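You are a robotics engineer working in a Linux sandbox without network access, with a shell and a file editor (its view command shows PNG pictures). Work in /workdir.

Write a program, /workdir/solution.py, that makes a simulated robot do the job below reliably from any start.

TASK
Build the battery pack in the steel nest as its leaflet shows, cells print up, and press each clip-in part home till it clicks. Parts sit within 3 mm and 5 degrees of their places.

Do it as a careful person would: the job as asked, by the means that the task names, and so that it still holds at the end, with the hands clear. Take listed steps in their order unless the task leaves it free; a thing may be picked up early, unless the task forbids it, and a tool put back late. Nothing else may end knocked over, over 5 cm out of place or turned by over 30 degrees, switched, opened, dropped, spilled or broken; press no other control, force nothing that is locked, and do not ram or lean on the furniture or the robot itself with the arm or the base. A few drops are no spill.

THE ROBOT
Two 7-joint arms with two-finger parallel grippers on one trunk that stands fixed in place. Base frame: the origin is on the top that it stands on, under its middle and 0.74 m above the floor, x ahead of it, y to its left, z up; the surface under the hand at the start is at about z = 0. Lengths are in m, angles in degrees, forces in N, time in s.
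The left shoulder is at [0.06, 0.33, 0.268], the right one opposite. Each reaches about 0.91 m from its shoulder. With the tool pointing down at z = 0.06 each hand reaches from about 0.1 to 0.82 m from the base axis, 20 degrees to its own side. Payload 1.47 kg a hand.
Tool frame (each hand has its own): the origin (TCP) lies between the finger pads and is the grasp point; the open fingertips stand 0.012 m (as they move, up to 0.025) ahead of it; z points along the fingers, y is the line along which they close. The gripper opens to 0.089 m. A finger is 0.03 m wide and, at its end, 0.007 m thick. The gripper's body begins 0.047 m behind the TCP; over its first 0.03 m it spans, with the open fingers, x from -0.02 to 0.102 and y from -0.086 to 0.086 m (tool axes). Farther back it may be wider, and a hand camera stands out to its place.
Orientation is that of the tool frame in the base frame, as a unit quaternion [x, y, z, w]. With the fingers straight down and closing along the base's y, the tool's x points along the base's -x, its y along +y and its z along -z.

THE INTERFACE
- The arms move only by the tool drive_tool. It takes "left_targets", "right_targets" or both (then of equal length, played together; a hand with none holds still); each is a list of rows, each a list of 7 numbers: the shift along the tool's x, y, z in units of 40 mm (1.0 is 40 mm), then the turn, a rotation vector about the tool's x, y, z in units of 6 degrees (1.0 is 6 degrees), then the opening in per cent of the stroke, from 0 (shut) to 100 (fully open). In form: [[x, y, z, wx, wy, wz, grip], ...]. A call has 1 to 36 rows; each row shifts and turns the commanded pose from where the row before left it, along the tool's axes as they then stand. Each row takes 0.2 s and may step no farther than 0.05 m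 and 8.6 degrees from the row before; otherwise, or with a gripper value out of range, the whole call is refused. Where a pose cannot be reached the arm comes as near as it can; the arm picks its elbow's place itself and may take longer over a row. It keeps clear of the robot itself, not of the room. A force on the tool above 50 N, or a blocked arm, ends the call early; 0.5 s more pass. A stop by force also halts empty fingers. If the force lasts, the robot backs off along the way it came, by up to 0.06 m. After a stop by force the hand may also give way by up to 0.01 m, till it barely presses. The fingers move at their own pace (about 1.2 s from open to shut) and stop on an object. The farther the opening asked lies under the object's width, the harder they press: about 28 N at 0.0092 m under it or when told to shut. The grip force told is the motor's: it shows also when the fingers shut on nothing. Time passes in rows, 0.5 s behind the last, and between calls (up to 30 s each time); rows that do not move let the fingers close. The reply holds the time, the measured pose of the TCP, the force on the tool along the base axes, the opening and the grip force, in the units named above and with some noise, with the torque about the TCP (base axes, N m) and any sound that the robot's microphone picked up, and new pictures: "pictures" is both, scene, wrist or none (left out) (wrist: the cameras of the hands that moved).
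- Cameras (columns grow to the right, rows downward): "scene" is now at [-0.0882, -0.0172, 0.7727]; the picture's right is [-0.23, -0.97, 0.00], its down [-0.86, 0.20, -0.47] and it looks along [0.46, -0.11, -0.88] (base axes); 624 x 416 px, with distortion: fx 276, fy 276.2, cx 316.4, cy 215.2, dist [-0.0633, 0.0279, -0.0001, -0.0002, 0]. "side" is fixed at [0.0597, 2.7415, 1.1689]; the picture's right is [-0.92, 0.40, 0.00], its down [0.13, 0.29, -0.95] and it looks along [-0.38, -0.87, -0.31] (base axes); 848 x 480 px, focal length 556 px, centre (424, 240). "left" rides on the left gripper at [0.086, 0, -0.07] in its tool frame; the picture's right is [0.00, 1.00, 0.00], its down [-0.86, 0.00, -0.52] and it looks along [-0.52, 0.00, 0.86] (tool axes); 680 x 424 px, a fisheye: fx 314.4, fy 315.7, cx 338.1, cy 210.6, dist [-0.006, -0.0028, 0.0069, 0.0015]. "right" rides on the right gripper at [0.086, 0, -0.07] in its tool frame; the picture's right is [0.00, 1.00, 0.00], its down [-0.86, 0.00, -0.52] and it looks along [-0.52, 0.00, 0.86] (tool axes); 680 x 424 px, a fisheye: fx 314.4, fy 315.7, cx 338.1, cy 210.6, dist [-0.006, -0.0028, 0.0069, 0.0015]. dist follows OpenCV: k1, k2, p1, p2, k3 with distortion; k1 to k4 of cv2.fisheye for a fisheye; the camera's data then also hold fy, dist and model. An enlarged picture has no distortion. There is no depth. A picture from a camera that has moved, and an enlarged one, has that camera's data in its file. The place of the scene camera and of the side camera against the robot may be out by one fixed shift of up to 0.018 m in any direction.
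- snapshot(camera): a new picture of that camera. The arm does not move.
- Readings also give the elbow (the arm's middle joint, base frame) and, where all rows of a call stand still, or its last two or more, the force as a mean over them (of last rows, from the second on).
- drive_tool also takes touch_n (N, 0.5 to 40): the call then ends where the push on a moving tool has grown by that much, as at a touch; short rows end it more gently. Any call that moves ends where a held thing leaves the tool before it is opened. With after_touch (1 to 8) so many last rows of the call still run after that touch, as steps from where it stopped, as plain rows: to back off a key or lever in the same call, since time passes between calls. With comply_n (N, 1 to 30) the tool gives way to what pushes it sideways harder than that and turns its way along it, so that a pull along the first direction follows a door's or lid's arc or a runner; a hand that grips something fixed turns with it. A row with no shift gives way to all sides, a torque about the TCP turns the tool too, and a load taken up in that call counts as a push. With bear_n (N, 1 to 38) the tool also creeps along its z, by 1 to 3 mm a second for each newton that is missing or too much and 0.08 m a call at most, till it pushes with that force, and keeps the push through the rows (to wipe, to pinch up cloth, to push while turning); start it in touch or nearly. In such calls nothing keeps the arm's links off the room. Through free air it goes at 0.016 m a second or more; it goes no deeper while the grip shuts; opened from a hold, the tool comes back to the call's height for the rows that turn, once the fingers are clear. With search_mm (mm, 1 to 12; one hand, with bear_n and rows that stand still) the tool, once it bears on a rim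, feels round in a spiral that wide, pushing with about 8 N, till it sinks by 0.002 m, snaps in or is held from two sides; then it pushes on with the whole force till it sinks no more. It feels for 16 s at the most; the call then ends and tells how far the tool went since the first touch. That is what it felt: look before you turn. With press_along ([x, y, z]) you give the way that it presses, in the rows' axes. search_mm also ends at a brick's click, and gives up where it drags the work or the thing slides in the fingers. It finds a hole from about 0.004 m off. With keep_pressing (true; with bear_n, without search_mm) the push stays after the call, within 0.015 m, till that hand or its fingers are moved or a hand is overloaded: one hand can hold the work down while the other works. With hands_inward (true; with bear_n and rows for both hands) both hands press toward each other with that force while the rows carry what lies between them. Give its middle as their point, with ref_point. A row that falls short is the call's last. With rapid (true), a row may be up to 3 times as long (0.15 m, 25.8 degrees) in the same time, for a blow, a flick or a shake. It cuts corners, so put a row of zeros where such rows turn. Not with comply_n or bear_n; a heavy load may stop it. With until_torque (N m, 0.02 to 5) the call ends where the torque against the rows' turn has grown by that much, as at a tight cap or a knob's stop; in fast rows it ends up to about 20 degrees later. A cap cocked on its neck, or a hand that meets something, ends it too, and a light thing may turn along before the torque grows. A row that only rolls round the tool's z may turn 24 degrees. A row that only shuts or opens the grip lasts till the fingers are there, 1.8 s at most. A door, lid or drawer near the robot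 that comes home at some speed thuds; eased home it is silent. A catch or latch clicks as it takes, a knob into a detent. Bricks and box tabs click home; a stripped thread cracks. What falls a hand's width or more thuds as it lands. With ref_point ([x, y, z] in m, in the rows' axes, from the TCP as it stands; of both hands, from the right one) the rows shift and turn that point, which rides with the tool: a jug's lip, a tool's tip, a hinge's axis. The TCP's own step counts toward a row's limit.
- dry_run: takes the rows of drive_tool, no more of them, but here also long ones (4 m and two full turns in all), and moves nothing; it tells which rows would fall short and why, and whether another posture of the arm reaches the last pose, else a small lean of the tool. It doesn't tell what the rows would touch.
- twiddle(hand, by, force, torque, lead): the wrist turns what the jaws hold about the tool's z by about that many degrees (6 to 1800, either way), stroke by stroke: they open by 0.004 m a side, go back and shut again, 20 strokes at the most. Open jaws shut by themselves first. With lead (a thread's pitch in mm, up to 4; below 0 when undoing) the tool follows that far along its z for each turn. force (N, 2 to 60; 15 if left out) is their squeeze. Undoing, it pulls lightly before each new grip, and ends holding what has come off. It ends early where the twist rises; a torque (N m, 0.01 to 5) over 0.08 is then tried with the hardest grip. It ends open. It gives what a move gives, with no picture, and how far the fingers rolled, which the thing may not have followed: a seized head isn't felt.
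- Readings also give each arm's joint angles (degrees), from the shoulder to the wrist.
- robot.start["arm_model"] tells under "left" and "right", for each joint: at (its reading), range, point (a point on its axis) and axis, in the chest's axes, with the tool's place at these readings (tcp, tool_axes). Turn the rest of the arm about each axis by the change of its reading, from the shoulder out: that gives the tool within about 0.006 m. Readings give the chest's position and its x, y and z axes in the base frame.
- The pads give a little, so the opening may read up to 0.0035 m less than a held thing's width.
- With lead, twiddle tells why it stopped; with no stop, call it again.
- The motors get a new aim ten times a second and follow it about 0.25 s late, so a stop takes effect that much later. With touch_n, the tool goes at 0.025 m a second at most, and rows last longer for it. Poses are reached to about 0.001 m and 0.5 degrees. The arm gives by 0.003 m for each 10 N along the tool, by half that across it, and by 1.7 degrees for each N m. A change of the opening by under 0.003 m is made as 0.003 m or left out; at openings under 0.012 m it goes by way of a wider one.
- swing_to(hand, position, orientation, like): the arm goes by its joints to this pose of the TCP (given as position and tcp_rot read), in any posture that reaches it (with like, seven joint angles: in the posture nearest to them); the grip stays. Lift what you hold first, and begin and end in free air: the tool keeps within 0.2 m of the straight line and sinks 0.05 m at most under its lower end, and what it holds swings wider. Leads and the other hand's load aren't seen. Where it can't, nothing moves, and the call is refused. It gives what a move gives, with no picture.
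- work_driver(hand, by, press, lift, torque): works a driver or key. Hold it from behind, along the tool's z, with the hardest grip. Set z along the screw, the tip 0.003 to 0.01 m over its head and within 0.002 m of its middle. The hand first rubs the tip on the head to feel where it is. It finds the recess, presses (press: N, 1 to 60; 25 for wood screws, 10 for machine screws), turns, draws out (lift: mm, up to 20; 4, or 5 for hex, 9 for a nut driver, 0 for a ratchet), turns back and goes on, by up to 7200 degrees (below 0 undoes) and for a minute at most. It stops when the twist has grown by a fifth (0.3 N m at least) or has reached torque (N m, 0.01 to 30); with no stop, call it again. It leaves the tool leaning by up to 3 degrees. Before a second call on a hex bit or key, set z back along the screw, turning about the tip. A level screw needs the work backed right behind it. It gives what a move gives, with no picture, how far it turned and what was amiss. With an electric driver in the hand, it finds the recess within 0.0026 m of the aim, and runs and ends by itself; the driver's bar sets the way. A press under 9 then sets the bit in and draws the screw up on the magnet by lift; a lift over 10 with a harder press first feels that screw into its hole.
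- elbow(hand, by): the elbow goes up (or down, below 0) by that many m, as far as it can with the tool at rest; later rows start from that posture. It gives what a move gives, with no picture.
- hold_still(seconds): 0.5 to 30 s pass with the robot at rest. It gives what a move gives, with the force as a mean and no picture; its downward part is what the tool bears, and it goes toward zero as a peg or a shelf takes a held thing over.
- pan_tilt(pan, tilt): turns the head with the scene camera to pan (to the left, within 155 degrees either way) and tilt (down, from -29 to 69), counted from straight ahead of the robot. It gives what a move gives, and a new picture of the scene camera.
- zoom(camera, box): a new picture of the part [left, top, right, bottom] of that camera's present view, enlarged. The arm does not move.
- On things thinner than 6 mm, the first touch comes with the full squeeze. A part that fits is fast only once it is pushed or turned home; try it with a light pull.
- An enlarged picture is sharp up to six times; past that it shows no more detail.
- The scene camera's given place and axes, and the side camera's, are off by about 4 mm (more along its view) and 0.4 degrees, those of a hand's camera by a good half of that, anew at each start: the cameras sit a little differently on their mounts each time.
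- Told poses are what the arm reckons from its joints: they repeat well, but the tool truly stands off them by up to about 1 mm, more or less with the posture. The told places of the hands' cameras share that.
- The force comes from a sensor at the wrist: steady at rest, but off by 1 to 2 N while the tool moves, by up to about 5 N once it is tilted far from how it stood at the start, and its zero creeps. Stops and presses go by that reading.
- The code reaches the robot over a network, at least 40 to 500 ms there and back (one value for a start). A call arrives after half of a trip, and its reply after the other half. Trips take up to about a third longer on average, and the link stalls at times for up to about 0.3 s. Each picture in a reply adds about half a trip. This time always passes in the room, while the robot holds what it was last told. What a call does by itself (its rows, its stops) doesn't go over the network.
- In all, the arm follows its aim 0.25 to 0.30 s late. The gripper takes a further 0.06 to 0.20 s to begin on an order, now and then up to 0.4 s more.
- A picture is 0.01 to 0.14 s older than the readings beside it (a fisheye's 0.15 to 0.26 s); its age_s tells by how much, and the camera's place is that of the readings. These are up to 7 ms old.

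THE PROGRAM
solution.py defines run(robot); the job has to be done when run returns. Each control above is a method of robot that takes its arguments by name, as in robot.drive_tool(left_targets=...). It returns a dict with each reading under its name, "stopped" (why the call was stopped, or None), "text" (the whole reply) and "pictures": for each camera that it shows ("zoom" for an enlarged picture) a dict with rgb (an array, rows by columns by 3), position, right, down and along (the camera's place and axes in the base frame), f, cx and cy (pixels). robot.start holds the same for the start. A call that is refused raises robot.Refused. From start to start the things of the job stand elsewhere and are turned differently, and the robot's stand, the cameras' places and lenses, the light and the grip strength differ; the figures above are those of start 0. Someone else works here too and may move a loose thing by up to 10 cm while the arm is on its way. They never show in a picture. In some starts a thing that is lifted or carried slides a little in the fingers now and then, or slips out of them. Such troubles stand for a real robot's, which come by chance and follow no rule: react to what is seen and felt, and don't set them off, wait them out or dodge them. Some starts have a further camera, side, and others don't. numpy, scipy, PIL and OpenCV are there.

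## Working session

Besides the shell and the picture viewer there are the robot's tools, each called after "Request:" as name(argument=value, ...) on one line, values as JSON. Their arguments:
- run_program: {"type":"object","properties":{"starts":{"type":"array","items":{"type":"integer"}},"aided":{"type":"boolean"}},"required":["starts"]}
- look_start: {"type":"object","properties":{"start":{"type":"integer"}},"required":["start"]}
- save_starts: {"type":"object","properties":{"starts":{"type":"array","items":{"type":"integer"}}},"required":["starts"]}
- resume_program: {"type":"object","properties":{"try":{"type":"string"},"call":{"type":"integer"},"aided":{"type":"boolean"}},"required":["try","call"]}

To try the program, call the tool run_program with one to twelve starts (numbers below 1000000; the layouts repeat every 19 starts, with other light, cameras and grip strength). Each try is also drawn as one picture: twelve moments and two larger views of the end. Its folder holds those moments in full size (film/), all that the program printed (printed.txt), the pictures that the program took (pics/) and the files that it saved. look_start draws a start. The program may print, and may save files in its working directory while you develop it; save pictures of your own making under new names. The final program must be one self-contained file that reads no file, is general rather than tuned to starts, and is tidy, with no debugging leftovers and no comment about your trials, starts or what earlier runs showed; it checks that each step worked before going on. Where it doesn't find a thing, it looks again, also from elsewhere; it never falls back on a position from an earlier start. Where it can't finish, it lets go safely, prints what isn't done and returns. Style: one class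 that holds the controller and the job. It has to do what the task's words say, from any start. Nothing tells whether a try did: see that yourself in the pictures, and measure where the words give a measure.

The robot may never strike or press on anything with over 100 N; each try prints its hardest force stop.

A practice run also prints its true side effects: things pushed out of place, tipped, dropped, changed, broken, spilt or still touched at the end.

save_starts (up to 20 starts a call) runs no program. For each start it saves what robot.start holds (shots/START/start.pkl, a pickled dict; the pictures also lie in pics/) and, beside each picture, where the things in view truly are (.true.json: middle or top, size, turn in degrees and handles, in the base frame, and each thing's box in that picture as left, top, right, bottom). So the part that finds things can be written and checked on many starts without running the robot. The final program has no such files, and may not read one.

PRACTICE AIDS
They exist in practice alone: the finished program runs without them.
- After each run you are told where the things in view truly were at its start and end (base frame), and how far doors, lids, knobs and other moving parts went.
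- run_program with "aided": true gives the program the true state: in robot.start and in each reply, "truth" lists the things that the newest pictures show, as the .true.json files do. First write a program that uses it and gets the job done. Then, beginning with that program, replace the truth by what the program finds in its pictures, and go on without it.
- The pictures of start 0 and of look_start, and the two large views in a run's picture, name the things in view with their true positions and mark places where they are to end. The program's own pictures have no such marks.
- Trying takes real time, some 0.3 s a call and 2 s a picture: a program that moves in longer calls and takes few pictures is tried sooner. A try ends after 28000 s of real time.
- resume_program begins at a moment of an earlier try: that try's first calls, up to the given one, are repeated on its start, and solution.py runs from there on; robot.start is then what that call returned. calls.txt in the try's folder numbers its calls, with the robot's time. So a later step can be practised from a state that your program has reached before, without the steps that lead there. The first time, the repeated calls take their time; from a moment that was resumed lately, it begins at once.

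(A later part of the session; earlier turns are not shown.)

```bash
cd /workdir/dev/src; wc -l *; cat 00_geometry.py 10_shapes.py 15_grips.py
```

```text
   71 00_geometry.py
  239 10_shapes.py
   54 15_grips.py
   92 20_pictures.py
   17 30_class.py
  214 40_arm.py
   78 50_camera.py
  150 55_match.py
  135 60_find.py
   92 70_plan.py
 1142 total
"""Builds the battery pack in its steel nest, as the leaflet shows.

Every part is found and measured with the hand cameras, by matching its drawing against the edges
and colours in the pictures. A planner picks a grip that is clear both where the part lies and
where it goes; a part that lies wrong is first stood up on the kit board. Each part is looked at
again in the hand and in its seat, and the clip-in parts are pressed home with the shut fingertips.

Lengths are in mm, angles in degrees, forces in N. A pose is a 4 x 4 matrix.
"""
import functools
import itertools
from types import SimpleNamespace as Record

import cv2
import numpy as np
from numpy.linalg import inv, norm
from scipy.spatial.transform import Rotation

# ---------------------------------------------------------------------------------- geometry

X, Y, Z = np.eye(3)
HANDS = ("right", "left")


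def pose(at=(0, 0, 0), turn=(0, 0, 0)):
    """A pose from a place and either a rotation vector or a rotation matrix."""
    result = np.eye(4)
    result[:3, 3] = at
    result[:3, :3] = turn if np.ndim(turn) == 2 else Rotation.from_rotvec(turn, degrees=True).as_matrix()
    return result


def carry(poses, points):
    """The points as one pose, or each of a stack of poses, carries them."""
    return points @ np.swapaxes(poses[..., :3, :3], -1, -2) + poses[..., None, :3, 3]


def shifted(poses, by):
    result = poses.copy()
    result[..., :3, 3] += by
    return result


def turn_between(a, b):
    """The rotation vector from pose a to pose b, in a's axes."""
    return Rotation.from_matrix(a[:3, :3].T @ b[:3, :3]).as_rotvec(degrees=True)


def blend(a, b, share):
    return shifted(a, share * (b[:3, 3] - a[:3, 3])) @ pose(turn=share * turn_between(a, b))


def unit(vectors):
    return vectors / (norm(vectors, axis=-1, keepdims=True) + 1e-12)


def angle_between(a, b):
    return np.degrees(np.arccos(np.clip(np.sum(unit(a) * unit(b), axis=-1), -1, 1)))


def spaced(low, high, step):
    """Evenly spaced values from low to high, both included, at most step apart."""
    return np.linspace(low, high, int(np.ceil(abs(high - low) / step - 1e-9)) + 1)


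def lattice(*axes):
    return np.array(list(itertools.product(*axes)), float)


POINTING_DOWN = pose(turn=180 * Y)

# ------------------------------------------------------------------------------------ shapes
# A shape is a list of six-sided solids. Each part is drawn as it sits in the pack: the origin is
# under its middle, x points to the pack's terminal end and z up.

FACES = np.array([[0, 2, 3, 1], [4, 5, 7, 6], [0, 1, 5, 4], [2, 6, 7, 3], [0, 4, 6, 2], [1, 3, 7, 5]])
EDGES = [(*sorted(set(FACES[i]) & set(FACES[j])), i, j)
         for i, j in itertools.combinations(range(6), 2) if set(FACES[i]) & set(FACES[j])]


def solid(colour, x, y, z, taper=0.0, bevel=0.0):
    """A box from its three ranges; one number stands for a range about zero.

    taper draws the top in: on all sides, or by (low x, high x, low y, high y).
    """
    x, y, z = (r if np.ndim(r) else (-r, r) for r in (x, y, z))
    corners = lattice(z, y, x)[:, ::-1].copy()
    x0, x1, y0, y1 = np.broadcast_to(taper, 4)
    corners[4:, :2] += [[x0, y0], [-x1, y0], [x0, -y1], [-x1, -y1]]
    return [Record(colour=colour, corners=corners, bevel=bevel)]


def placed(solids, where):
    return [Record(colour=s.colour, corners=carry(where, s.corners), bevel=s.bevel) for s in solids]


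def paired(solids, axis=1):
    """The solids together with their mirror images along the axis."""
    flip = 1 - 2 * np.eye(3)[axis]
    order = np.arange(8) ^ (1 << axis)
    return solids + [Record(colour=s.colour, corners=s.corners[order] * flip, bevel=s.bevel) for s in solids]


def post(colour, x, y, z, taper):
    """A box whose top, between the last two heights, is drawn in."""
    return solid(colour, x, y, z[:2]) + solid(colour, x, y, z[1:], taper)


def socket(colour, at, outer, inner, z, lead_in):
    """Four walls round a hole that widens between the last two heights."""
    sides = post(colour, outer[0], (inner[1], outer[1]), z, (0, 0, lead_in, 0))
    ends = post(colour, (inner[0], outer[0]), outer[1], z, (lead_in, 0, 0, 0))
    return placed(paired(sides) + paired(ends, 0), pose((*at, 0)))


DRAWINGS = {
    "nest": solid("steel", 88, 41.8, (3, 15), bevel=0.6)
    + paired(post("white", (73.7, 81.2), 18, (15, 17.5, 20.3), 1.45), 0)
    + paired(paired(post("white", (48.2, 68.2), (27.55, 35.1), (15, 17.5, 20.3), 1.45), 0)),
    "kit board": solid("beige", 280, (-85, 215), (-8, 0)),
    "holders": socket("grey", (250, 96.5), (10, 15), (7, 12), (0, 3.5, 5), 1)
    + socket("grey", (250, 25), (6, 12.7), (0.9, 7.6), (0, 5.5, 6.1), 0.35)
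    + solid("grey", (130, 135), (87, 112), (0, 8)) + solid("grey", (185, 190), (87, 112), (0, 8))
    + solid("grey", (145, 175), (163, 191), (0, 8)),
    "chassis": solid("black", 73, 26.95, (0, 7.75), bevel=0.6)
    + paired(post("black", (-66.9, -54.1), (18.64, 24.06), (7.75, 27.9, 29.9), 1.17)
             + post("black", (-1.95, 10.7), (18.64, 24.06), (7.75, 27.9, 29.9), 1.17)
             + post("black", (10.65, 14.1), (12.05, 24.06), (7.75, 27.9, 29.9), 1.0)
             + post("black", (66.8, 70.5), (21, 24.06), (7.75, 13.9, 15.8), 1.0))
    + post("black", (-69.1, -66.7), 24.06, (7.75, 27.9, 29.9), 1.0)
    + socket("black", (22.35, 0), (7.8, 16.8), (5.3, 14.35), (7.75, 9.8, 11.3), 0.94),
    "protection board": solid("green", 16.95, 20.4, (0, 1.35))
    + socket("white", (8, 0), (8.8, 13.8), (6.23, 11.24), (1.35, 4.5, 6), 1.03)
    + socket("black", (-9, 0), (4.44, 10.85), (1.08, 7.47), (1.35, 8, 10), 1.25),
    "cell": solid("blue", 38, 17.95, (0, 10), bevel=1.2) + solid("amber", (31.2, 37.2), 17, (10, 10.1))
    + paired(solid("steel", (38, 44.3), (3.9, 9.1), (4.9, 5.2))),
    "spacer pad": solid("pink", 37.95, 18, (0, 4), bevel=0.3),
    "tab bridge": solid("white", 4, 12.9, (0, 1.2), -1.1) + solid("white", 5.1, 14, (1.2, 23.1))
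    + paired(solid("copper", (-5.1, -0.5), (3.5, 9.5), (23.1, 23.2))),
    "terminal block": solid("black", 5.1, 10.1, (0, 1.3), -0.9) + post("black", 6, 11, (1.3, 31.6, 33.5), 1.26)
    + paired(solid("gold", 3.6, (0.5, 3.9), (33.5, 33.6)) + solid("gold", 3.6, (4.9, 8.3), (33.5, 33.6))),
    "fuse": solid("red", 2.45, 9.5, (6.6, 18.45), bevel=0.5) + paired(solid("steel", 0.3, (2, 7.2), (0, 6.6))),
    "cover": paired(solid("yellow", 73.1, (24.5, 26.95), (0, 26.8)) + solid("yellow", 73.1, (11.6, 26.95), (26.8, 29.3)))
    + paired(solid("yellow", (70.7, 73.1), 26.95, (0, 26.8)), 0)
    + solid("yellow", (-73.1, 49.5), 26.95, (26.8, 29.3)) + solid("yellow", (62.8, 73.1), 26.95, (26.8, 29.3))
    + solid("black", (-61, 28.8), 19.75, (29.3, 29.45)),
    "terminal cap": solid("orange", 9, 14, (7.2, 10.75))
    + placed(socket("orange", (0, 0), (9, 14), (6.23, 11.23), (0, 5.7, 7.2), 0.96), pose((0, 0, 7.2), 180 * Y)),
}


def planes_of(solids):
    """The outward planes of the solids' faces: solid, face, (normal, offset)."""
    quads = np.array([s.corners for s in solids])[:, FACES]
    normals = unit(np.cross(quads[:, :, 2] - quads[:, :, 0], quads[:, :, 3] - quads[:, :, 1]))
    return np.dstack([normals, -np.sum(normals * quads.mean(2), axis=2)])


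def heights_over(planes, points):
    return (points @ planes[..., :3].reshape(-1, 3).T + planes[..., 3].ravel()).reshape(len(points), *planes.shape[:2])


def inside(planes, points):
    return (heights_over(planes, points).max(2) < 0).any(1)


def hidden(planes, points, eye):
    """Which of the points one of the solids hides from the eye."""
    start = heights_over(planes, points) + 0.02
    slope = heights_over(planes, eye[None]) + 0.02 - start
    crossing = -start / np.where(np.abs(slope) < 1e-9, 1e-9, slope)
    enter = np.where(slope < 0, crossing, 0).max(2, initial=0)
    leave = np.where(slope >= 0, crossing, 1).min(2, initial=1)
    return (enter < leave - 1e-4).any(1)


def edge_samples(solids, planes, step):
    """Points along the edges that show, with the edge's direction and its two faces' normals."""
    rows = []
    for body, faces in zip(solids, planes):
        for a, b, i, j in EDGES:
            along = body.corners[b] - body.corners[a]
            count = max(1, round(norm(along) / step)) if norm(along) > 1.4 else 0
            rows += [[*(body.corners[a] + along * (k + 0.5) / count), *unit(along), *faces[i, :3], *faces[j, :3], body.bevel]
                     for k in range(count)]
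    rows = np.array(rows)
    points, along, first, second = (rows[:, k:k + 3] for k in (0, 3, 6, 9))
    buried, seam = True, False
    for own, other in ((first, second), (second, first)):
        inward = np.cross(along, own)
        inward *= -np.sign(np.sum(inward * other, axis=1))[:, None]
        covered = inside(planes, points + 0.2 * inward + 0.1 * own)
        goes_on = inside(planes, points - 0.2 * inward - 0.03 * own) & ~inside(planes, points - 0.2 * inward + 0.03 * own)
        buried, seam = buried & covered, seam | (goes_on & ~covered)
    rows = rows[~(buried | seam)]
    return Record(points=rows[:, :3], along=rows[:, 3:6], first=rows[:, 6:9], second=rows[:, 9:12], bevel=rows[:, 12:])


def face_samples(solids, planes, step):
    """Points spread over the faces that show, with their normals, colours and areas."""
    points, normals, colours, areas = [], [], [], []
    for body, faces in zip(solids, planes):
        for (a, b, c, d), plane in zip(body.corners[FACES], faces):
            sides = norm(b - a), norm(d - a)
            if min(sides) < 1.2:
                continue
            shares = lattice(*[(np.arange(n) + 0.5) / n for n in (max(2, round(side / step)) for side in sides)])
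            for u, v in shares:
                points.append((1 - v) * ((1 - u) * a + u * b) + v * ((1 - u) * d + u * c))
                normals.append(plane[:3])
                colours.append(body.colour)
                areas.append(sides[0] * sides[1] / len(shares))
    points, normals, colours, areas = map(np.array, (points, normals, colours, areas))
    show = ~inside(planes, points + 0.05 * normals)
    return Record(points=points[show], normals=normals[show], colours=colours[show], areas=areas[show])


def shape_of(solids):
    corners = np.concatenate([s.corners for s in solids])
    low, high = corners.min(0), corners.max(0)
    size, planes = norm(high - low), planes_of(solids)
    return Record(solids=solids, planes=planes, corners=corners, low=low, high=high, middle=(low + high) / 2, size=size,
                  edges=edge_samples(solids, planes, size / 40), faces=face_samples(solids, planes, size / 18))


def apart(shape, a, b):
    """How far any corner of the shape moves from pose a to pose b."""
    return norm(carry(a, shape.corners) - carry(b, shape.corners), axis=1).max()


def resting_turns(shape, tilts):
    """The ways in which a shape can lie: on any face that it can stand on, the broad ones also tilted."""
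    turns, extent = [], shape.high - shape.low
    for up in np.vstack([np.eye(3), -np.eye(3)]):
        footing = extent[up == 0].min() / (extent @ np.abs(up))
        if footing > 0.24:
            flat = pose(turn=Rotation.align_vectors([Z], [up])[0].as_matrix())
            leans = [pose(turn=tilt * np.array([np.cos(a), np.sin(a), 0])) for tilt in tilts if footing > 0.9
                     for a in np.linspace(0, 2 * np.pi, tilt // 2, endpoint=False)]
            turns += [pose(turn=yaw * Z) @ lean @ flat for lean in [np.eye(4)] + leans for yaw in range(0, 360, 9)]
    return np.array(turns) @ pose(-shape.middle)


SHAPES = {kind: shape_of(solids) for kind, solids in DRAWINGS.items()}
HALF_TURNS = [pose(turn=180 * axis) for axis in (X, Y, Z)]
SHAPES["kit"] = shape_of(DRAWINGS["kit board"] + DRAWINGS["nest"])

RESTING = {kind: resting_turns(shape, (12, 24)) for kind, shape in SHAPES.items()}
RESTING["kit"] = np.array([pose(turn=yaw * Z) for yaw in range(0, 360, 2)]) @ pose(-SHAPES["kit"].middle)

# The colour that tells which way round a part lies, where its outline hardly does.
MARKS = {"tab bridge": "copper", "terminal block": "gold", "cell": "amber"}

# The leaflet's steps: the part, its place on the chassis, and whether it clips in.
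STEPS = [("chassis", (0, 0, 0), False), ("protection board", (48, 0, 11.2), True), ("cell", (-28, 0, 7.8), False),
         ("spacer pad", (-28, 0, 17.8), False), ("cell", (-28, 0, 21.8), False), ("tab bridge", (22.35, 0, 7.8), True),
         ("terminal block", (56, 0, 12.6), True), ("fuse", (39, 0, 14.6), True), ("cover", (0, 0, 7.8), True),
         ("terminal cap", (56, 0, 39), True)]
CHASSIS_IN_NEST = pose((0, 0, 15))
REVERSIBLE = ("spacer pad", "terminal block", "fuse", "terminal cap")
FUSE_IN_HOLDER = pose((250, 25, 0))
FUSE_HOLDER = shape_of(placed(DRAWINGS["holders"][8:16], inv(FUSE_IN_HOLDER)))

# The hand, in its tool frame.

PAD_HALF_WIDTH = 14.7
PAD_LENGTH = 38.8
FULL_OPENING = 88.9
HAND_BODY = (solid("white", 27, 52, (-100, -47)) + solid("white", 38, 50, (-170, -100))
             + solid("black", (-62, -35), 18, (-127, -82)) + solid("black", (68, 108), 24, (-106, -65))
             + solid("white", 48, 48, (-290, -170)))


def finger_reach(opening):
    """How far the fingertips stand ahead of the tool's origin."""
    return 24.05 - 55 * (1 - np.sqrt(1 - ((opening / 2 - 9) / 55) ** 2))


def fingertips(opening):
    """The pad, the plate and the rib of each finger."""
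    side, tip = opening / 2, finger_reach(opening)
    return paired(solid("black", PAD_HALF_WIDTH, (side - 0.1, side + 2.1), (tip - PAD_LENGTH, tip), bevel=0.4)
                  + solid("black", 15.5, (side + 2.1, side + 7.1), (tip - PAD_LENGTH, tip - 0.9))
                  + solid("black", 7.6, (side + 7.1, side + 14), (tip - PAD_LENGTH, tip - 10.3)))


def finger_solids(opening):
    side, root = opening / 2, finger_reach(opening) - PAD_LENGTH
    return fingertips(opening) + paired(solid("black", 14, (side + 1, side + 46), (-60, root), (0, 0, 0, 26)))


def wire_points(solids, step):
    """Points along all edges of the solids."""
    return np.concatenate([np.linspace(s.corners[a], s.corners[b], int(norm(s.corners[b] - s.corners[a]) / step) + 2)
                           for s in solids for a, b, _, _ in EDGES])


HAND_BODY_POINTS = np.concatenate([wire_points(HAND_BODY, 25), face_samples(HAND_BODY, planes_of(HAND_BODY), 25).points])
OPEN_FINGERS = shape_of(fingertips(FULL_OPENING))
ARM_COLUMN = solid("white", 55, 55, (0, 14)) + solid("white", 42, 42, (0, 340))
HEAD_POLE = solid("black", (-110, 35), 40, (0, 800))
POSTURE_SEEDS = np.array([[0, 0, 0, 120, 0, 60, 0], [-60, 0, 60, 140, 60, 60, 0], [60, 0, -60, 140, -60, 60, 0],
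                          [0, 10, 30, 150, 140, 0, 0], [0, 10, -30, 150, -140, 0, 0]], float)

# Room that is left for whatever else stands on the table: round the kit board (in the nest's
# frame), and everywhere as long as the kit board has not been found.
OUTSKIRTS = (solid("", (370, 900), 700, (0, 140)) + solid("", (-900, -400), 700, (0, 140)) + solid("", (-400, -305), 700, (0, 30))
             + [s for k in range(8) for s in solid("", 900, (250 + 20 * k, 700), (0, 35 * (k + 1)))])
UNEXPLORED = solid("", 1200, 1200, (0, 250))


# ------------------------------------------------------------------------------------- grips

SIDE_ROOM = 3.5
LEAST_ROOM = 0.6


@functools.cache
def sweep_points(width, opening):
    """Points on the fingers' ends as they move between the width and the opening."""
    tip = finger_reach(np.clip(18, width, opening))
    inner, outer = width / 2 + 0.4, opening / 2 + 7.1
    across = spaced(inner, outer, 3.6)
    points = np.vstack([lattice(spaced(-15.5, 15.5, 3.5), across, [tip]), lattice([-15.5, 15.5], across, tip - spaced(3.5, 39, 3.6)),
                        lattice([-7.6, 0, 7.6], [outer + 3.5, outer + 7], tip - spaced(10.3, 39, 7))])
    return np.vstack([points, points * [1, -1, 1]])


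@functools.cache
def grips_on(kind):
    """The ways to take a part between the pads: the tool's poses in its frame, the widths and how poor each hold is.

    Grips of one family differ only in where they take the part, not in the tool's direction.
    """
    shape, rows = SHAPES[kind], []
    for axis, closing in enumerate(np.eye(3)):
        width = (shape.high - shape.low)[axis]
        ends = [shape.corners[np.abs(shape.corners[:, axis] - end[axis]) < 0.3] for end in (shape.low, shape.high)]
        low, high = np.max([end.min(0) for end in ends], axis=0), np.min([end.max(0) for end in ends], axis=0)
        area = np.delete(high - low, axis).prod()
        if width > 65 or area < 20:
            continue
        face = (low + high) / 2 + lattice(*[(np.arange(n) + 0.5) / n - 0.5 for n in np.int32(np.clip(2 * (high - low), 1, 30))]) * (high - low)
        for pitch in range(0, 360, 5):
            turn = pose(turn=np.roll(np.eye(3), axis - 1, axis=0)) @ pose(turn=pitch * Y)
            flat, whole = (carry(inv(turn), points - shape.middle) for points in (face, shape.corners))
            first = carry(inv(turn), lattice(*zip(low, high)) - shape.middle)[:, 2].min()
            ways = lattice(spaced(-24, 24, 2), first + np.r_[2:5:0.5, 5:10, 10:26:2])
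            bite = np.minimum(PAD_HALF_WIDTH - np.abs(flat[:, 0] - ways[:, :1]), ways[:, 1:] - flat[:, 2])
            contact = np.clip(bite / 2.5, 0, 1) * area / len(face)
            held = contact.sum(1) + 1e-9
            lever = norm((contact @ face / held[:, None] - shape.middle)[:, :2], axis=1)
            cost = np.log(120 / np.minimum(held, 120)) + lever / 10 + (ways[:, 0] / 30) ** 2
            for k in np.flatnonzero((held > 2.5) & (ways[:, 1] - whole[:, 2].min() < 55)):
                tool = pose(shape.middle) @ turn @ pose((ways[k, 0], 0, ways[k, 1] - finger_reach(width)))
                rows.append((tool, width, cost[k], 360 * axis + pitch))
    return Record(**dict(zip(("tools", "widths", "costs", "families"), map(np.array, zip(*rows)))))


def turns_to_go(where):
    """How many quarter turns a part that lies like this is from upright."""
    return np.round(angle_between(where[..., :3, 2], Z) / 90)
```

```bash
cd /workdir/dev/src; cat 20_pictures.py 30_class.py 40_arm.py
```

```text
# ---------------------------------------------------------------------------------- pictures

FREE = (20, 20, 20, 20, 20, 20)
LEVEL = (20, 20, 0.2, 0.03, 0.03, 20)
FIXED = (0.001,) * 6
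CAMERA_PLAY = (0.3, 0.3, 0.3, 0.25, 0.25, 0.15)
MOUNT_PLAY = (2.5, 2.5, 3, 0.3, 0.3, 0.3)

# Each colour as it looks beside the kit board: its ranges of hue, of saturation and of brightness.
USUAL_WHITE = np.array([0.78, 0.75, 0.71], np.float32)
ANY_HUE = (-200, 200)
TINTS = {
    "black": (ANY_HUE, (-1, 0.10), (0, 0.72)), "grey": (ANY_HUE, (-1, 0.10), (0.45, 0.88)),
    "steel": (ANY_HUE, (-1, 0.09), (0.65, 2)), "white": (ANY_HUE, (-1, 0.08), (0.70, 2)),
    "beige": (ANY_HUE, (-1, 0.06), (0.75, 1.2)), "blue": ((-152, -136), (0.28, 1), (0.55, 2)),
    "green": ((132, 160), (0.12, 1), (0.45, 1.1)), "pink": ((-34, -12), (0.10, 0.2), (0.70, 2)),
    "red": ((-9, 6), (0.24, 1), (0.45, 2)), "orange": ((19, 31), (0.25, 1), (0.55, 2)),
    "copper": ((20, 40), (0.10, 1), (0.35, 2)), "amber": ((35, 46), (0.20, 1), (0.60, 2)),
    "gold": ((40, 54), (0.18, 1), (0.45, 2)), "yellow": ((45, 55), (0.25, 1), (0.55, 2)),
}


def likeness(tones, colour):
    """How well each tone, given relative to the kit board's, passes for the colour: 0 to 1."""
    red, green, blue = np.moveaxis(tones, -1, 0)
    chroma, brightness = red - (green + blue) / 2 + 0.866j * (green - blue), tones.max(-1)
    result = 1
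    for value, (low, high), ramp in zip((np.angle(chroma, deg=True), np.abs(chroma) / brightness, brightness), TINTS[colour], (8, 0.05, 0.12)):
        result = result * np.clip(1 + np.minimum(value - low, high - value) / ramp, 0, 1)
    return result.astype(np.float32)


def camera_pose(picture):
    axes = np.transpose([picture["right"], picture["down"], picture["along"]])
    return pose(1000 * np.array(picture["position"]), Rotation.from_matrix(axes).as_matrix())


def pixels(view, seen):
    """Where points, given in the camera's frame, lie in an enlarged picture."""
    return seen[..., :2] / np.maximum(seen[..., 2:], 1) * view.f + view.centre


def softened(view, blur):
    """The picture, blurred, on a scale on which steps in dark and in bright parts count alike."""
    level = max(0, round(2 * np.log2(blur / 0.8)))
    if level not in view.cache:
        view.cache[level] = cv2.GaussianBlur(np.sqrt(view.rgb.astype(np.float32) / 255 + 0.002), (0, 0), 0.8 * 2 ** (level / 2))
    return view.cache[level]


def read_off(image, at):
    at = at.astype(np.float32)
    return cv2.remap(image, at[..., 0], at[..., 1], cv2.INTER_LINEAR, borderMode=cv2.BORDER_REPLICATE)


def in_picture(view, at):
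    return np.all((at > 4) & (at < np.array(view.rgb.shape[1::-1]) - 5), axis=-1)


def edges_across(view, at, normals, step):
    """Looks for steps in colour along each normal: their offsets, in steps, and their strengths."""
    offsets = np.arange(-8, 9)
    image, line = softened(view, 0.6 * step), at[:, None] + step * offsets[:, None] * normals[:, None]
    sideways = 2 * step * normals[:, None, ::-1] * [1, -1]
    profile = sum(read_off(image, line + k * sideways) for k in (-1, 0, 1)) / 3
    slope = norm(profile[:, 2:] - profile[:, :-2], axis=2)
    before, here, after = slope[:, :-2], slope[:, 1:-1], slope[:, 2:]
    fine = np.clip(0.5 * (before - after) / np.minimum(before - 2 * here + after, -1e-9), -0.5, 0.5)
    return offsets[2:-2] + fine, ((here >= before) & (here > after)) * here ** 2 / (here ** 2 + 0.02 ** 2)


def edge_maps(image):
    """For eight directions of the normal: how much of an edge each pixel is."""
    dx, dy = (cv2.Sobel(image, cv2.CV_32F, *order) / 8 for order in ((1, 0), (0, 1)))
    xx, xy, yy = (np.sum(a * b, axis=2) for a, b in ((dx, dx), (dx, dy), (dy, dy)))
    energy = xx + yy + 1e-9
    maps = [energy / (energy + 0.025 ** 2) * ((xx * np.cos(a) ** 2 + xy * np.sin(2 * a) + yy * np.sin(a) ** 2) / energy) ** 4
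            for a in np.arange(8) * np.pi / 8]
    return [cv2.GaussianBlur(m.astype(np.float32), (0, 0), 0.6) for m in maps]


def outline_seen(edges, eye):
    """Where the edges appear from the eye, allowing for their bevels; which face it; which are silhouette."""
    sight = unit(eye - edges.points)
    first, second = np.sum(sight * edges.first, axis=1), np.sum(sight * edges.second, axis=1)
    outward, grazing = unit(edges.first + edges.second), unit(np.cross(edges.along, sight))
    grazing *= np.sign(np.sum(grazing * outward, axis=1))[:, None]
    silhouette = first * second < 0
    points = edges.points + edges.bevel * (np.where(silhouette[:, None], grazing, outward) - edges.first - edges.second)
    return points, np.maximum(first, second) > 0.03, silhouette


class PackBuilder:
    def __init__(self, robot):
        self.robot = robot
        self.reading = robot.start
        self.chest = pose(1000 * np.array(robot.start["chest position"]), np.transpose(robot.start["chest axes"]))
        self.aim = {hand: self.tool(hand) for hand in HANDS}
        self.agreed = dict.fromkeys(HANDS, 1)
        self.opening = dict.fromkeys(HANDS, FULL_OPENING)
        self.mount = {hand: inv(self.aim[hand]) @ camera_pose(robot.start["pictures"][hand]) for hand in HANDS}
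        self.correction = {}
        self.whites = {hand: [] for hand in HANDS}
        self.working = None
        self.load = None
        self.nest = None
        self.parts = [Record(kind=kind, seat=pose(place), clips=clips, pose=None, last_seen=None, mistaken=[], home=False) for kind, place, clips in STEPS]
        self.sounds = []

    # ------------------------------------------------------------------------------- the arms

    def tool(self, hand):
        """The pose of the tool as the arm last told it."""
        return pose(1000 * np.array(self.reading[hand + "_position"]),
                    Rotation.from_quat(self.reading[hand + "_tcp_rot"]).as_matrix())

    def joints(self, hand):
        return np.array(self.reading[hand + "_joint angles"])

    def gap(self, hand):
        return 1000 * self.reading[hand + "_opening"]

    def force(self, hand):
        return np.array(self.reading[hand + "_wrist_force"])

    def column(self, hand):
        return carry(self.chest, 1000 * np.array(self.robot.start["arm_model"][hand]["point"][:1]))[0] * [1, 1, 0]

    def forward(self, hand, joints):
        """For each row of joint angles: the tool's pose and the places and axes of the joints."""
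        model = self.robot.start["arm_model"][hand]
        frames = np.tile(self.chest, (len(joints), 1, 1))
        places, axes = [], []
        for point, axis, turn in zip(1000 * np.array(model["point"]), unit(np.array(model["axis"])), (joints - model["at"]).T):
            places.append(carry(frames, point[None])[:, 0])
            axes.append(frames[:, :3, :3] @ axis)
            step = np.tile(np.eye(4), (len(joints), 1, 1))
            step[:, :3, :3] = Rotation.from_rotvec(np.outer(turn, axis), degrees=True).as_matrix()
            step[:, :3, 3] = point - step[:, :3, :3] @ point
            frames = frames @ step
        tool = pose(1000 * np.array(model["tcp"]), Rotation.from_matrix(np.transpose(model["tool_axes"])).as_matrix())
        return frames @ tool, np.stack(places, 1), np.stack(axes, 1)

    def solve(self, hand, goals, joints):
        """Joint angles that reach the goals, found from the given ones, and how awkward each posture is."""
        low, high = np.transpose(self.robot.start["arm_model"][hand]["range"])
        joints = joints.copy()
        for sweep in range(32):
            tools, places, axes = self.forward(hand, joints)
            twist = Rotation.from_matrix(goals[:, :3, :3] @ np.swapaxes(tools[:, :3, :3], 1, 2)).as_rotvec()
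            error = np.hstack([(goals - tools)[:, :3, 3] / 300, twist])
            slopes = np.dstack([np.cross(axes, tools[:, None, :3, 3] - places) / 300, axes])
            free = np.clip(np.minimum(joints - low, high - joints) / 25, 0.05, 1) ** 2
            free[:, 6] = 1
            wish = -np.radians(joints) * [0, 0, 0.15, 0, 0.05, 0, 0] * free * (sweep < 24)
            weighted = slopes * free[:, :, None]
            rest = error - np.einsum("nj,njk->nk", wish, slopes)
            pull = np.linalg.solve(np.swapaxes(slopes, 1, 2) @ weighted + 1e-3 * np.eye(6), rest[..., None])
            step = wish + (weighted @ pull)[..., 0]
            joints += np.degrees(step / np.maximum(1, np.abs(step).max(1, keepdims=True) / 0.5))
            joints[:, 6] = (joints[:, 6] + 180) % 360 - 180
            joints[:, :6] = np.clip(joints[:, :6], low[:6] + 1, high[:6] - 1)
        room = np.minimum(joints - low, high - joints)
        cost = (np.sum(np.maximum(0, 1 - room / 18) ** 2, axis=1) * 2 + np.sum((joints[:, [2, 4]] / 130) ** 2, axis=1)
                + np.maximum(0, 1 - joints[:, 3] / 55) * 4 + np.maximum(0, 1 - (places[:, 4, 2] - 60) / 60) * 4)
        return joints, np.where((norm(error, axis=1) < 0.004) & (room[:, 6] > 4), cost, np.inf)

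    def postures(self, hand, goals):
        """The most natural posture for each goal and its awkwardness, infinite where there is none."""
        model = self.robot.start["arm_model"][hand]
        side = np.sign(model["axis"][0][2])
        outward = goals[:, :3, 3] - 200 * goals[:, :3, 2] - self.column(hand)
        bearing = side * np.degrees(np.arctan2(outward[:, 1], outward[:, 0]))
        best, cost = np.zeros((len(goals), 7)), np.full(len(goals), np.inf)
        for seed in POSTURE_SEEDS:
            todo = np.flatnonzero(cost > 1.0)
            if len(todo):
                joints, trial = self.solve(hand, goals[todo], seed + np.outer(bearing[todo], np.eye(7)[0]))
                better = trial < cost[todo]
                best[todo[better]], cost[todo[better]] = joints[better], trial[better]
        return best, cost

    def rows(self, hand, waypoints, step, turn):
        """The rows that take the commanded pose through the waypoints."""
        rows, last = [], self.aim[hand]
        for goal in waypoints:
            shift, twist = goal[:3, 3] - last[:3, 3], turn_between(last, goal)
            count = int(max(1, np.ceil(norm(shift) / step), np.ceil(norm(twist) / turn)))
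            for k in range(count):
                along = blend(last, goal, k / count)[:3, :3].T @ shift
                rows.append([*map(float, along / count / 40), *map(float, twist / count / 6),
                             float(np.clip(100 * self.opening[hand] / FULL_OPENING, 0, 100))])
            last = goal
        return rows

    def rehearse(self, hand, waypoints):
        """What the robot says to these waypoints, without moving."""
        try:
            return self.robot.dry_run(**{hand + "_targets": self.rows(hand, waypoints, 1000, 170)})["text"]
        except self.robot.Refused:
            return "would fall short"

    def in_reach(self, hand, waypoints):
        return "fall short" not in self.rehearse(hand, waypoints)

    def drive(self, hand, waypoints, step=40.0, turn=8.0, **options):
        """Moves the tool through the waypoints. False if a touch or anything else ended the move early.

        Rows count from the commanded pose, which the arm doesn't tell, so it is tracked here and
        averaged against the readings.
        """
        rows = self.rows(hand, waypoints, step, turn)
        for first in range(0, len(rows), 36):
            self.reading = self.robot.drive_tool(**{hand + "_targets": rows[first:first + 36]}, **options)
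            if self.reading["stopped"]:
                break
        told, goal = self.tool(hand), waypoints[-1]
        astray = norm((told - goal)[:3, 3]) > 2 or norm(turn_between(told, goal)) > 1
        far = norm((goal - self.aim[hand])[:3, 3]) > 100
        self.agreed[hand] = 1 if self.reading["stopped"] or astray or far else min(self.agreed[hand] + 1, 4)
        self.aim[hand] = blend(goal, told, 1 / self.agreed[hand])
        return not self.reading["stopped"] and norm((told - goal)[:3, 3]) < 5 and norm(turn_between(told, goal)) < 3

    def set_opening(self, hand, opening):
        if opening != self.opening[hand]:
            self.opening[hand] = opening
            self.reading = self.robot.drive_tool(**{hand + "_targets": self.rows(hand, [self.aim[hand]], 40, 8)})

    def route(self, hand, goal, joints):
        """Waypoints that take the hand and its load over everything on the table to the goal."""
        start, column = self.aim[hand], self.column(hand)
        swing = joints - self.joints(hand)
        count = int(np.clip(max(norm((goal - start)[:3, 3]) / 36, np.abs(swing).max() / 7.5), 2, 26))
        shares = np.linspace(0, 1, count + 1)[:, None]
        path = self.forward(hand, self.joints(hand) + shares * swing)[0]
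        path[0], path[-1] = start, goal
        line = start[:3, 3] + shares * (goal - start)[:3, 3]
        outward = (line - column) * [1, 1, 0]
        nearest = min(280, *norm(outward[[0, -1]], axis=1))
        path[:, :3, 3] = line + unit(outward) * np.maximum(0, nearest - norm(outward, axis=1, keepdims=True))
        points = [HAND_BODY_POINTS, wire_points(finger_solids(self.opening[hand]), 20)]
        if self.load and self.load.hand == hand:
            points.append(carry(self.load.pose, SHAPES[self.load.part.kind].corners))
        points = carry(path, np.concatenate(points))
        floor = np.maximum(self.relief(20, outskirts=True)(points) + 15, 55)
        level = np.max(path[:, 2, 3] + np.max(floor - points[..., 2], axis=1))
        path[:, 2, 3] = np.maximum(path[:, 2, 3], level)
        return [*path, goal]

    def travel(self, hand, goal, joints, then=()):
        """Brings the tool to the goal, so that it can go on through the further poses. False if it can't."""
        pace = (25, 6) if self.load else (40, 8)
        path = self.route(hand, goal, joints)
        verdict = self.rehearse(hand, [*path, *then])
        if "fall short" not in verdict:
            return self.drive(hand, path, *pace)
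        if "no clear posture" in verdict:
            return False
        level = max(max(p[2, 3] for p in path) + 70, 200)
        above_start, above_goal = (shifted(p, (level - p[2, 3]) * Z) for p in (self.aim[hand], goal))
        like, cost = self.solve(hand, above_goal[None], joints[None])
        if not np.isfinite(cost[0]) or not self.drive(hand, [above_start], *pace):
            return False
        try:
            self.reading = self.robot.swing_to(hand=hand, position=(above_goal[:3, 3] / 1000).tolist(), like=like[0].tolist(),
                                               orientation=Rotation.from_matrix(above_goal[:3, :3]).as_quat().tolist())
        except self.robot.Refused:
            return False
        self.aim[hand], self.agreed[hand] = self.tool(hand), 1
        return self.in_reach(hand, [goal, *then]) and self.drive(hand, [goal], *pace)

    def park(self, hand):
        """Moves the hand out to its own side, clear of the work."""
        column = self.column(hand)
        spot = column + [105, 385 * np.sign(column[1]), 330]
        goals = np.array([pose(spot, yaw * Z) @ POINTING_DOWN for yaw in range(0, 360, 30)])
        joints, cost = self.postures(hand, goals)
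        order = np.argsort(cost + np.abs(joints - self.joints(hand)).max(1) / 100)
        return any(self.travel(hand, goals[k], joints[k]) for k in order[:3])

    def hands(self):
        """Both hands, the working one first."""
        return sorted(HANDS, key=lambda hand: hand != self.working)

    def take_over(self, hand):
        """Makes this the working hand: the other one leaves the table first."""
        if hand != self.working:
            self.park(next(other for other in HANDS if other != hand))
            self.working = hand

    # ------------------------------------------------------------------- what is on the table

    def scenery(self, without=None):
        """The solids of everything whose place is known, in the base frame."""
        if self.nest is None:
            return []
        solids = placed(DRAWINGS["kit board"] + DRAWINGS["holders"] + DRAWINGS["nest"], self.nest)
        for part in self.parts:
            if part.pose is not None and part is not without and not (self.load and part is self.load.part):
                solids += placed(DRAWINGS[part.kind], part.pose)
        return solids

    def relief(self, margin, without=None, outskirts=False, columns=False):
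        """A function that gives the height of what stands under points, with everything widened by the margin."""
        solids = self.scenery(without)
        if outskirts:
            solids += placed(OUTSKIRTS, self.nest) if self.nest is not None else UNEXPLORED
        if columns:
            solids += placed(HEAD_POLE, np.eye(4)) + [s for hand in HANDS for s in placed(ARM_COLUMN, pose(self.column(hand)))]
        cell, corner = max(0.4, abs(margin) / 5), np.array([-300, -1100])
        heights = np.zeros((int(2000 / cell), int(1200 / cell)), np.float32)
        for body in sorted(solids, key=lambda s: s.corners[:, 2].max()):
            outline = cv2.convexHull(np.int32(16 * (body.corners[:, :2] - corner) / cell))
            top = float(body.corners[:, 2].max())
            cv2.fillConvexPoly(heights, outline, top, shift=4)
            if margin > 0:
                cv2.polylines(heights, [outline], True, top, max(1, round(2 * margin / cell)), shift=4)

        def under(points):
            at = np.clip(((points[..., :2] - corner) / cell + 0.5).astype(int), 0, np.array(heights.shape[::-1]) - 1)
            return heights[at[..., 1], at[..., 0]]
        return under
```

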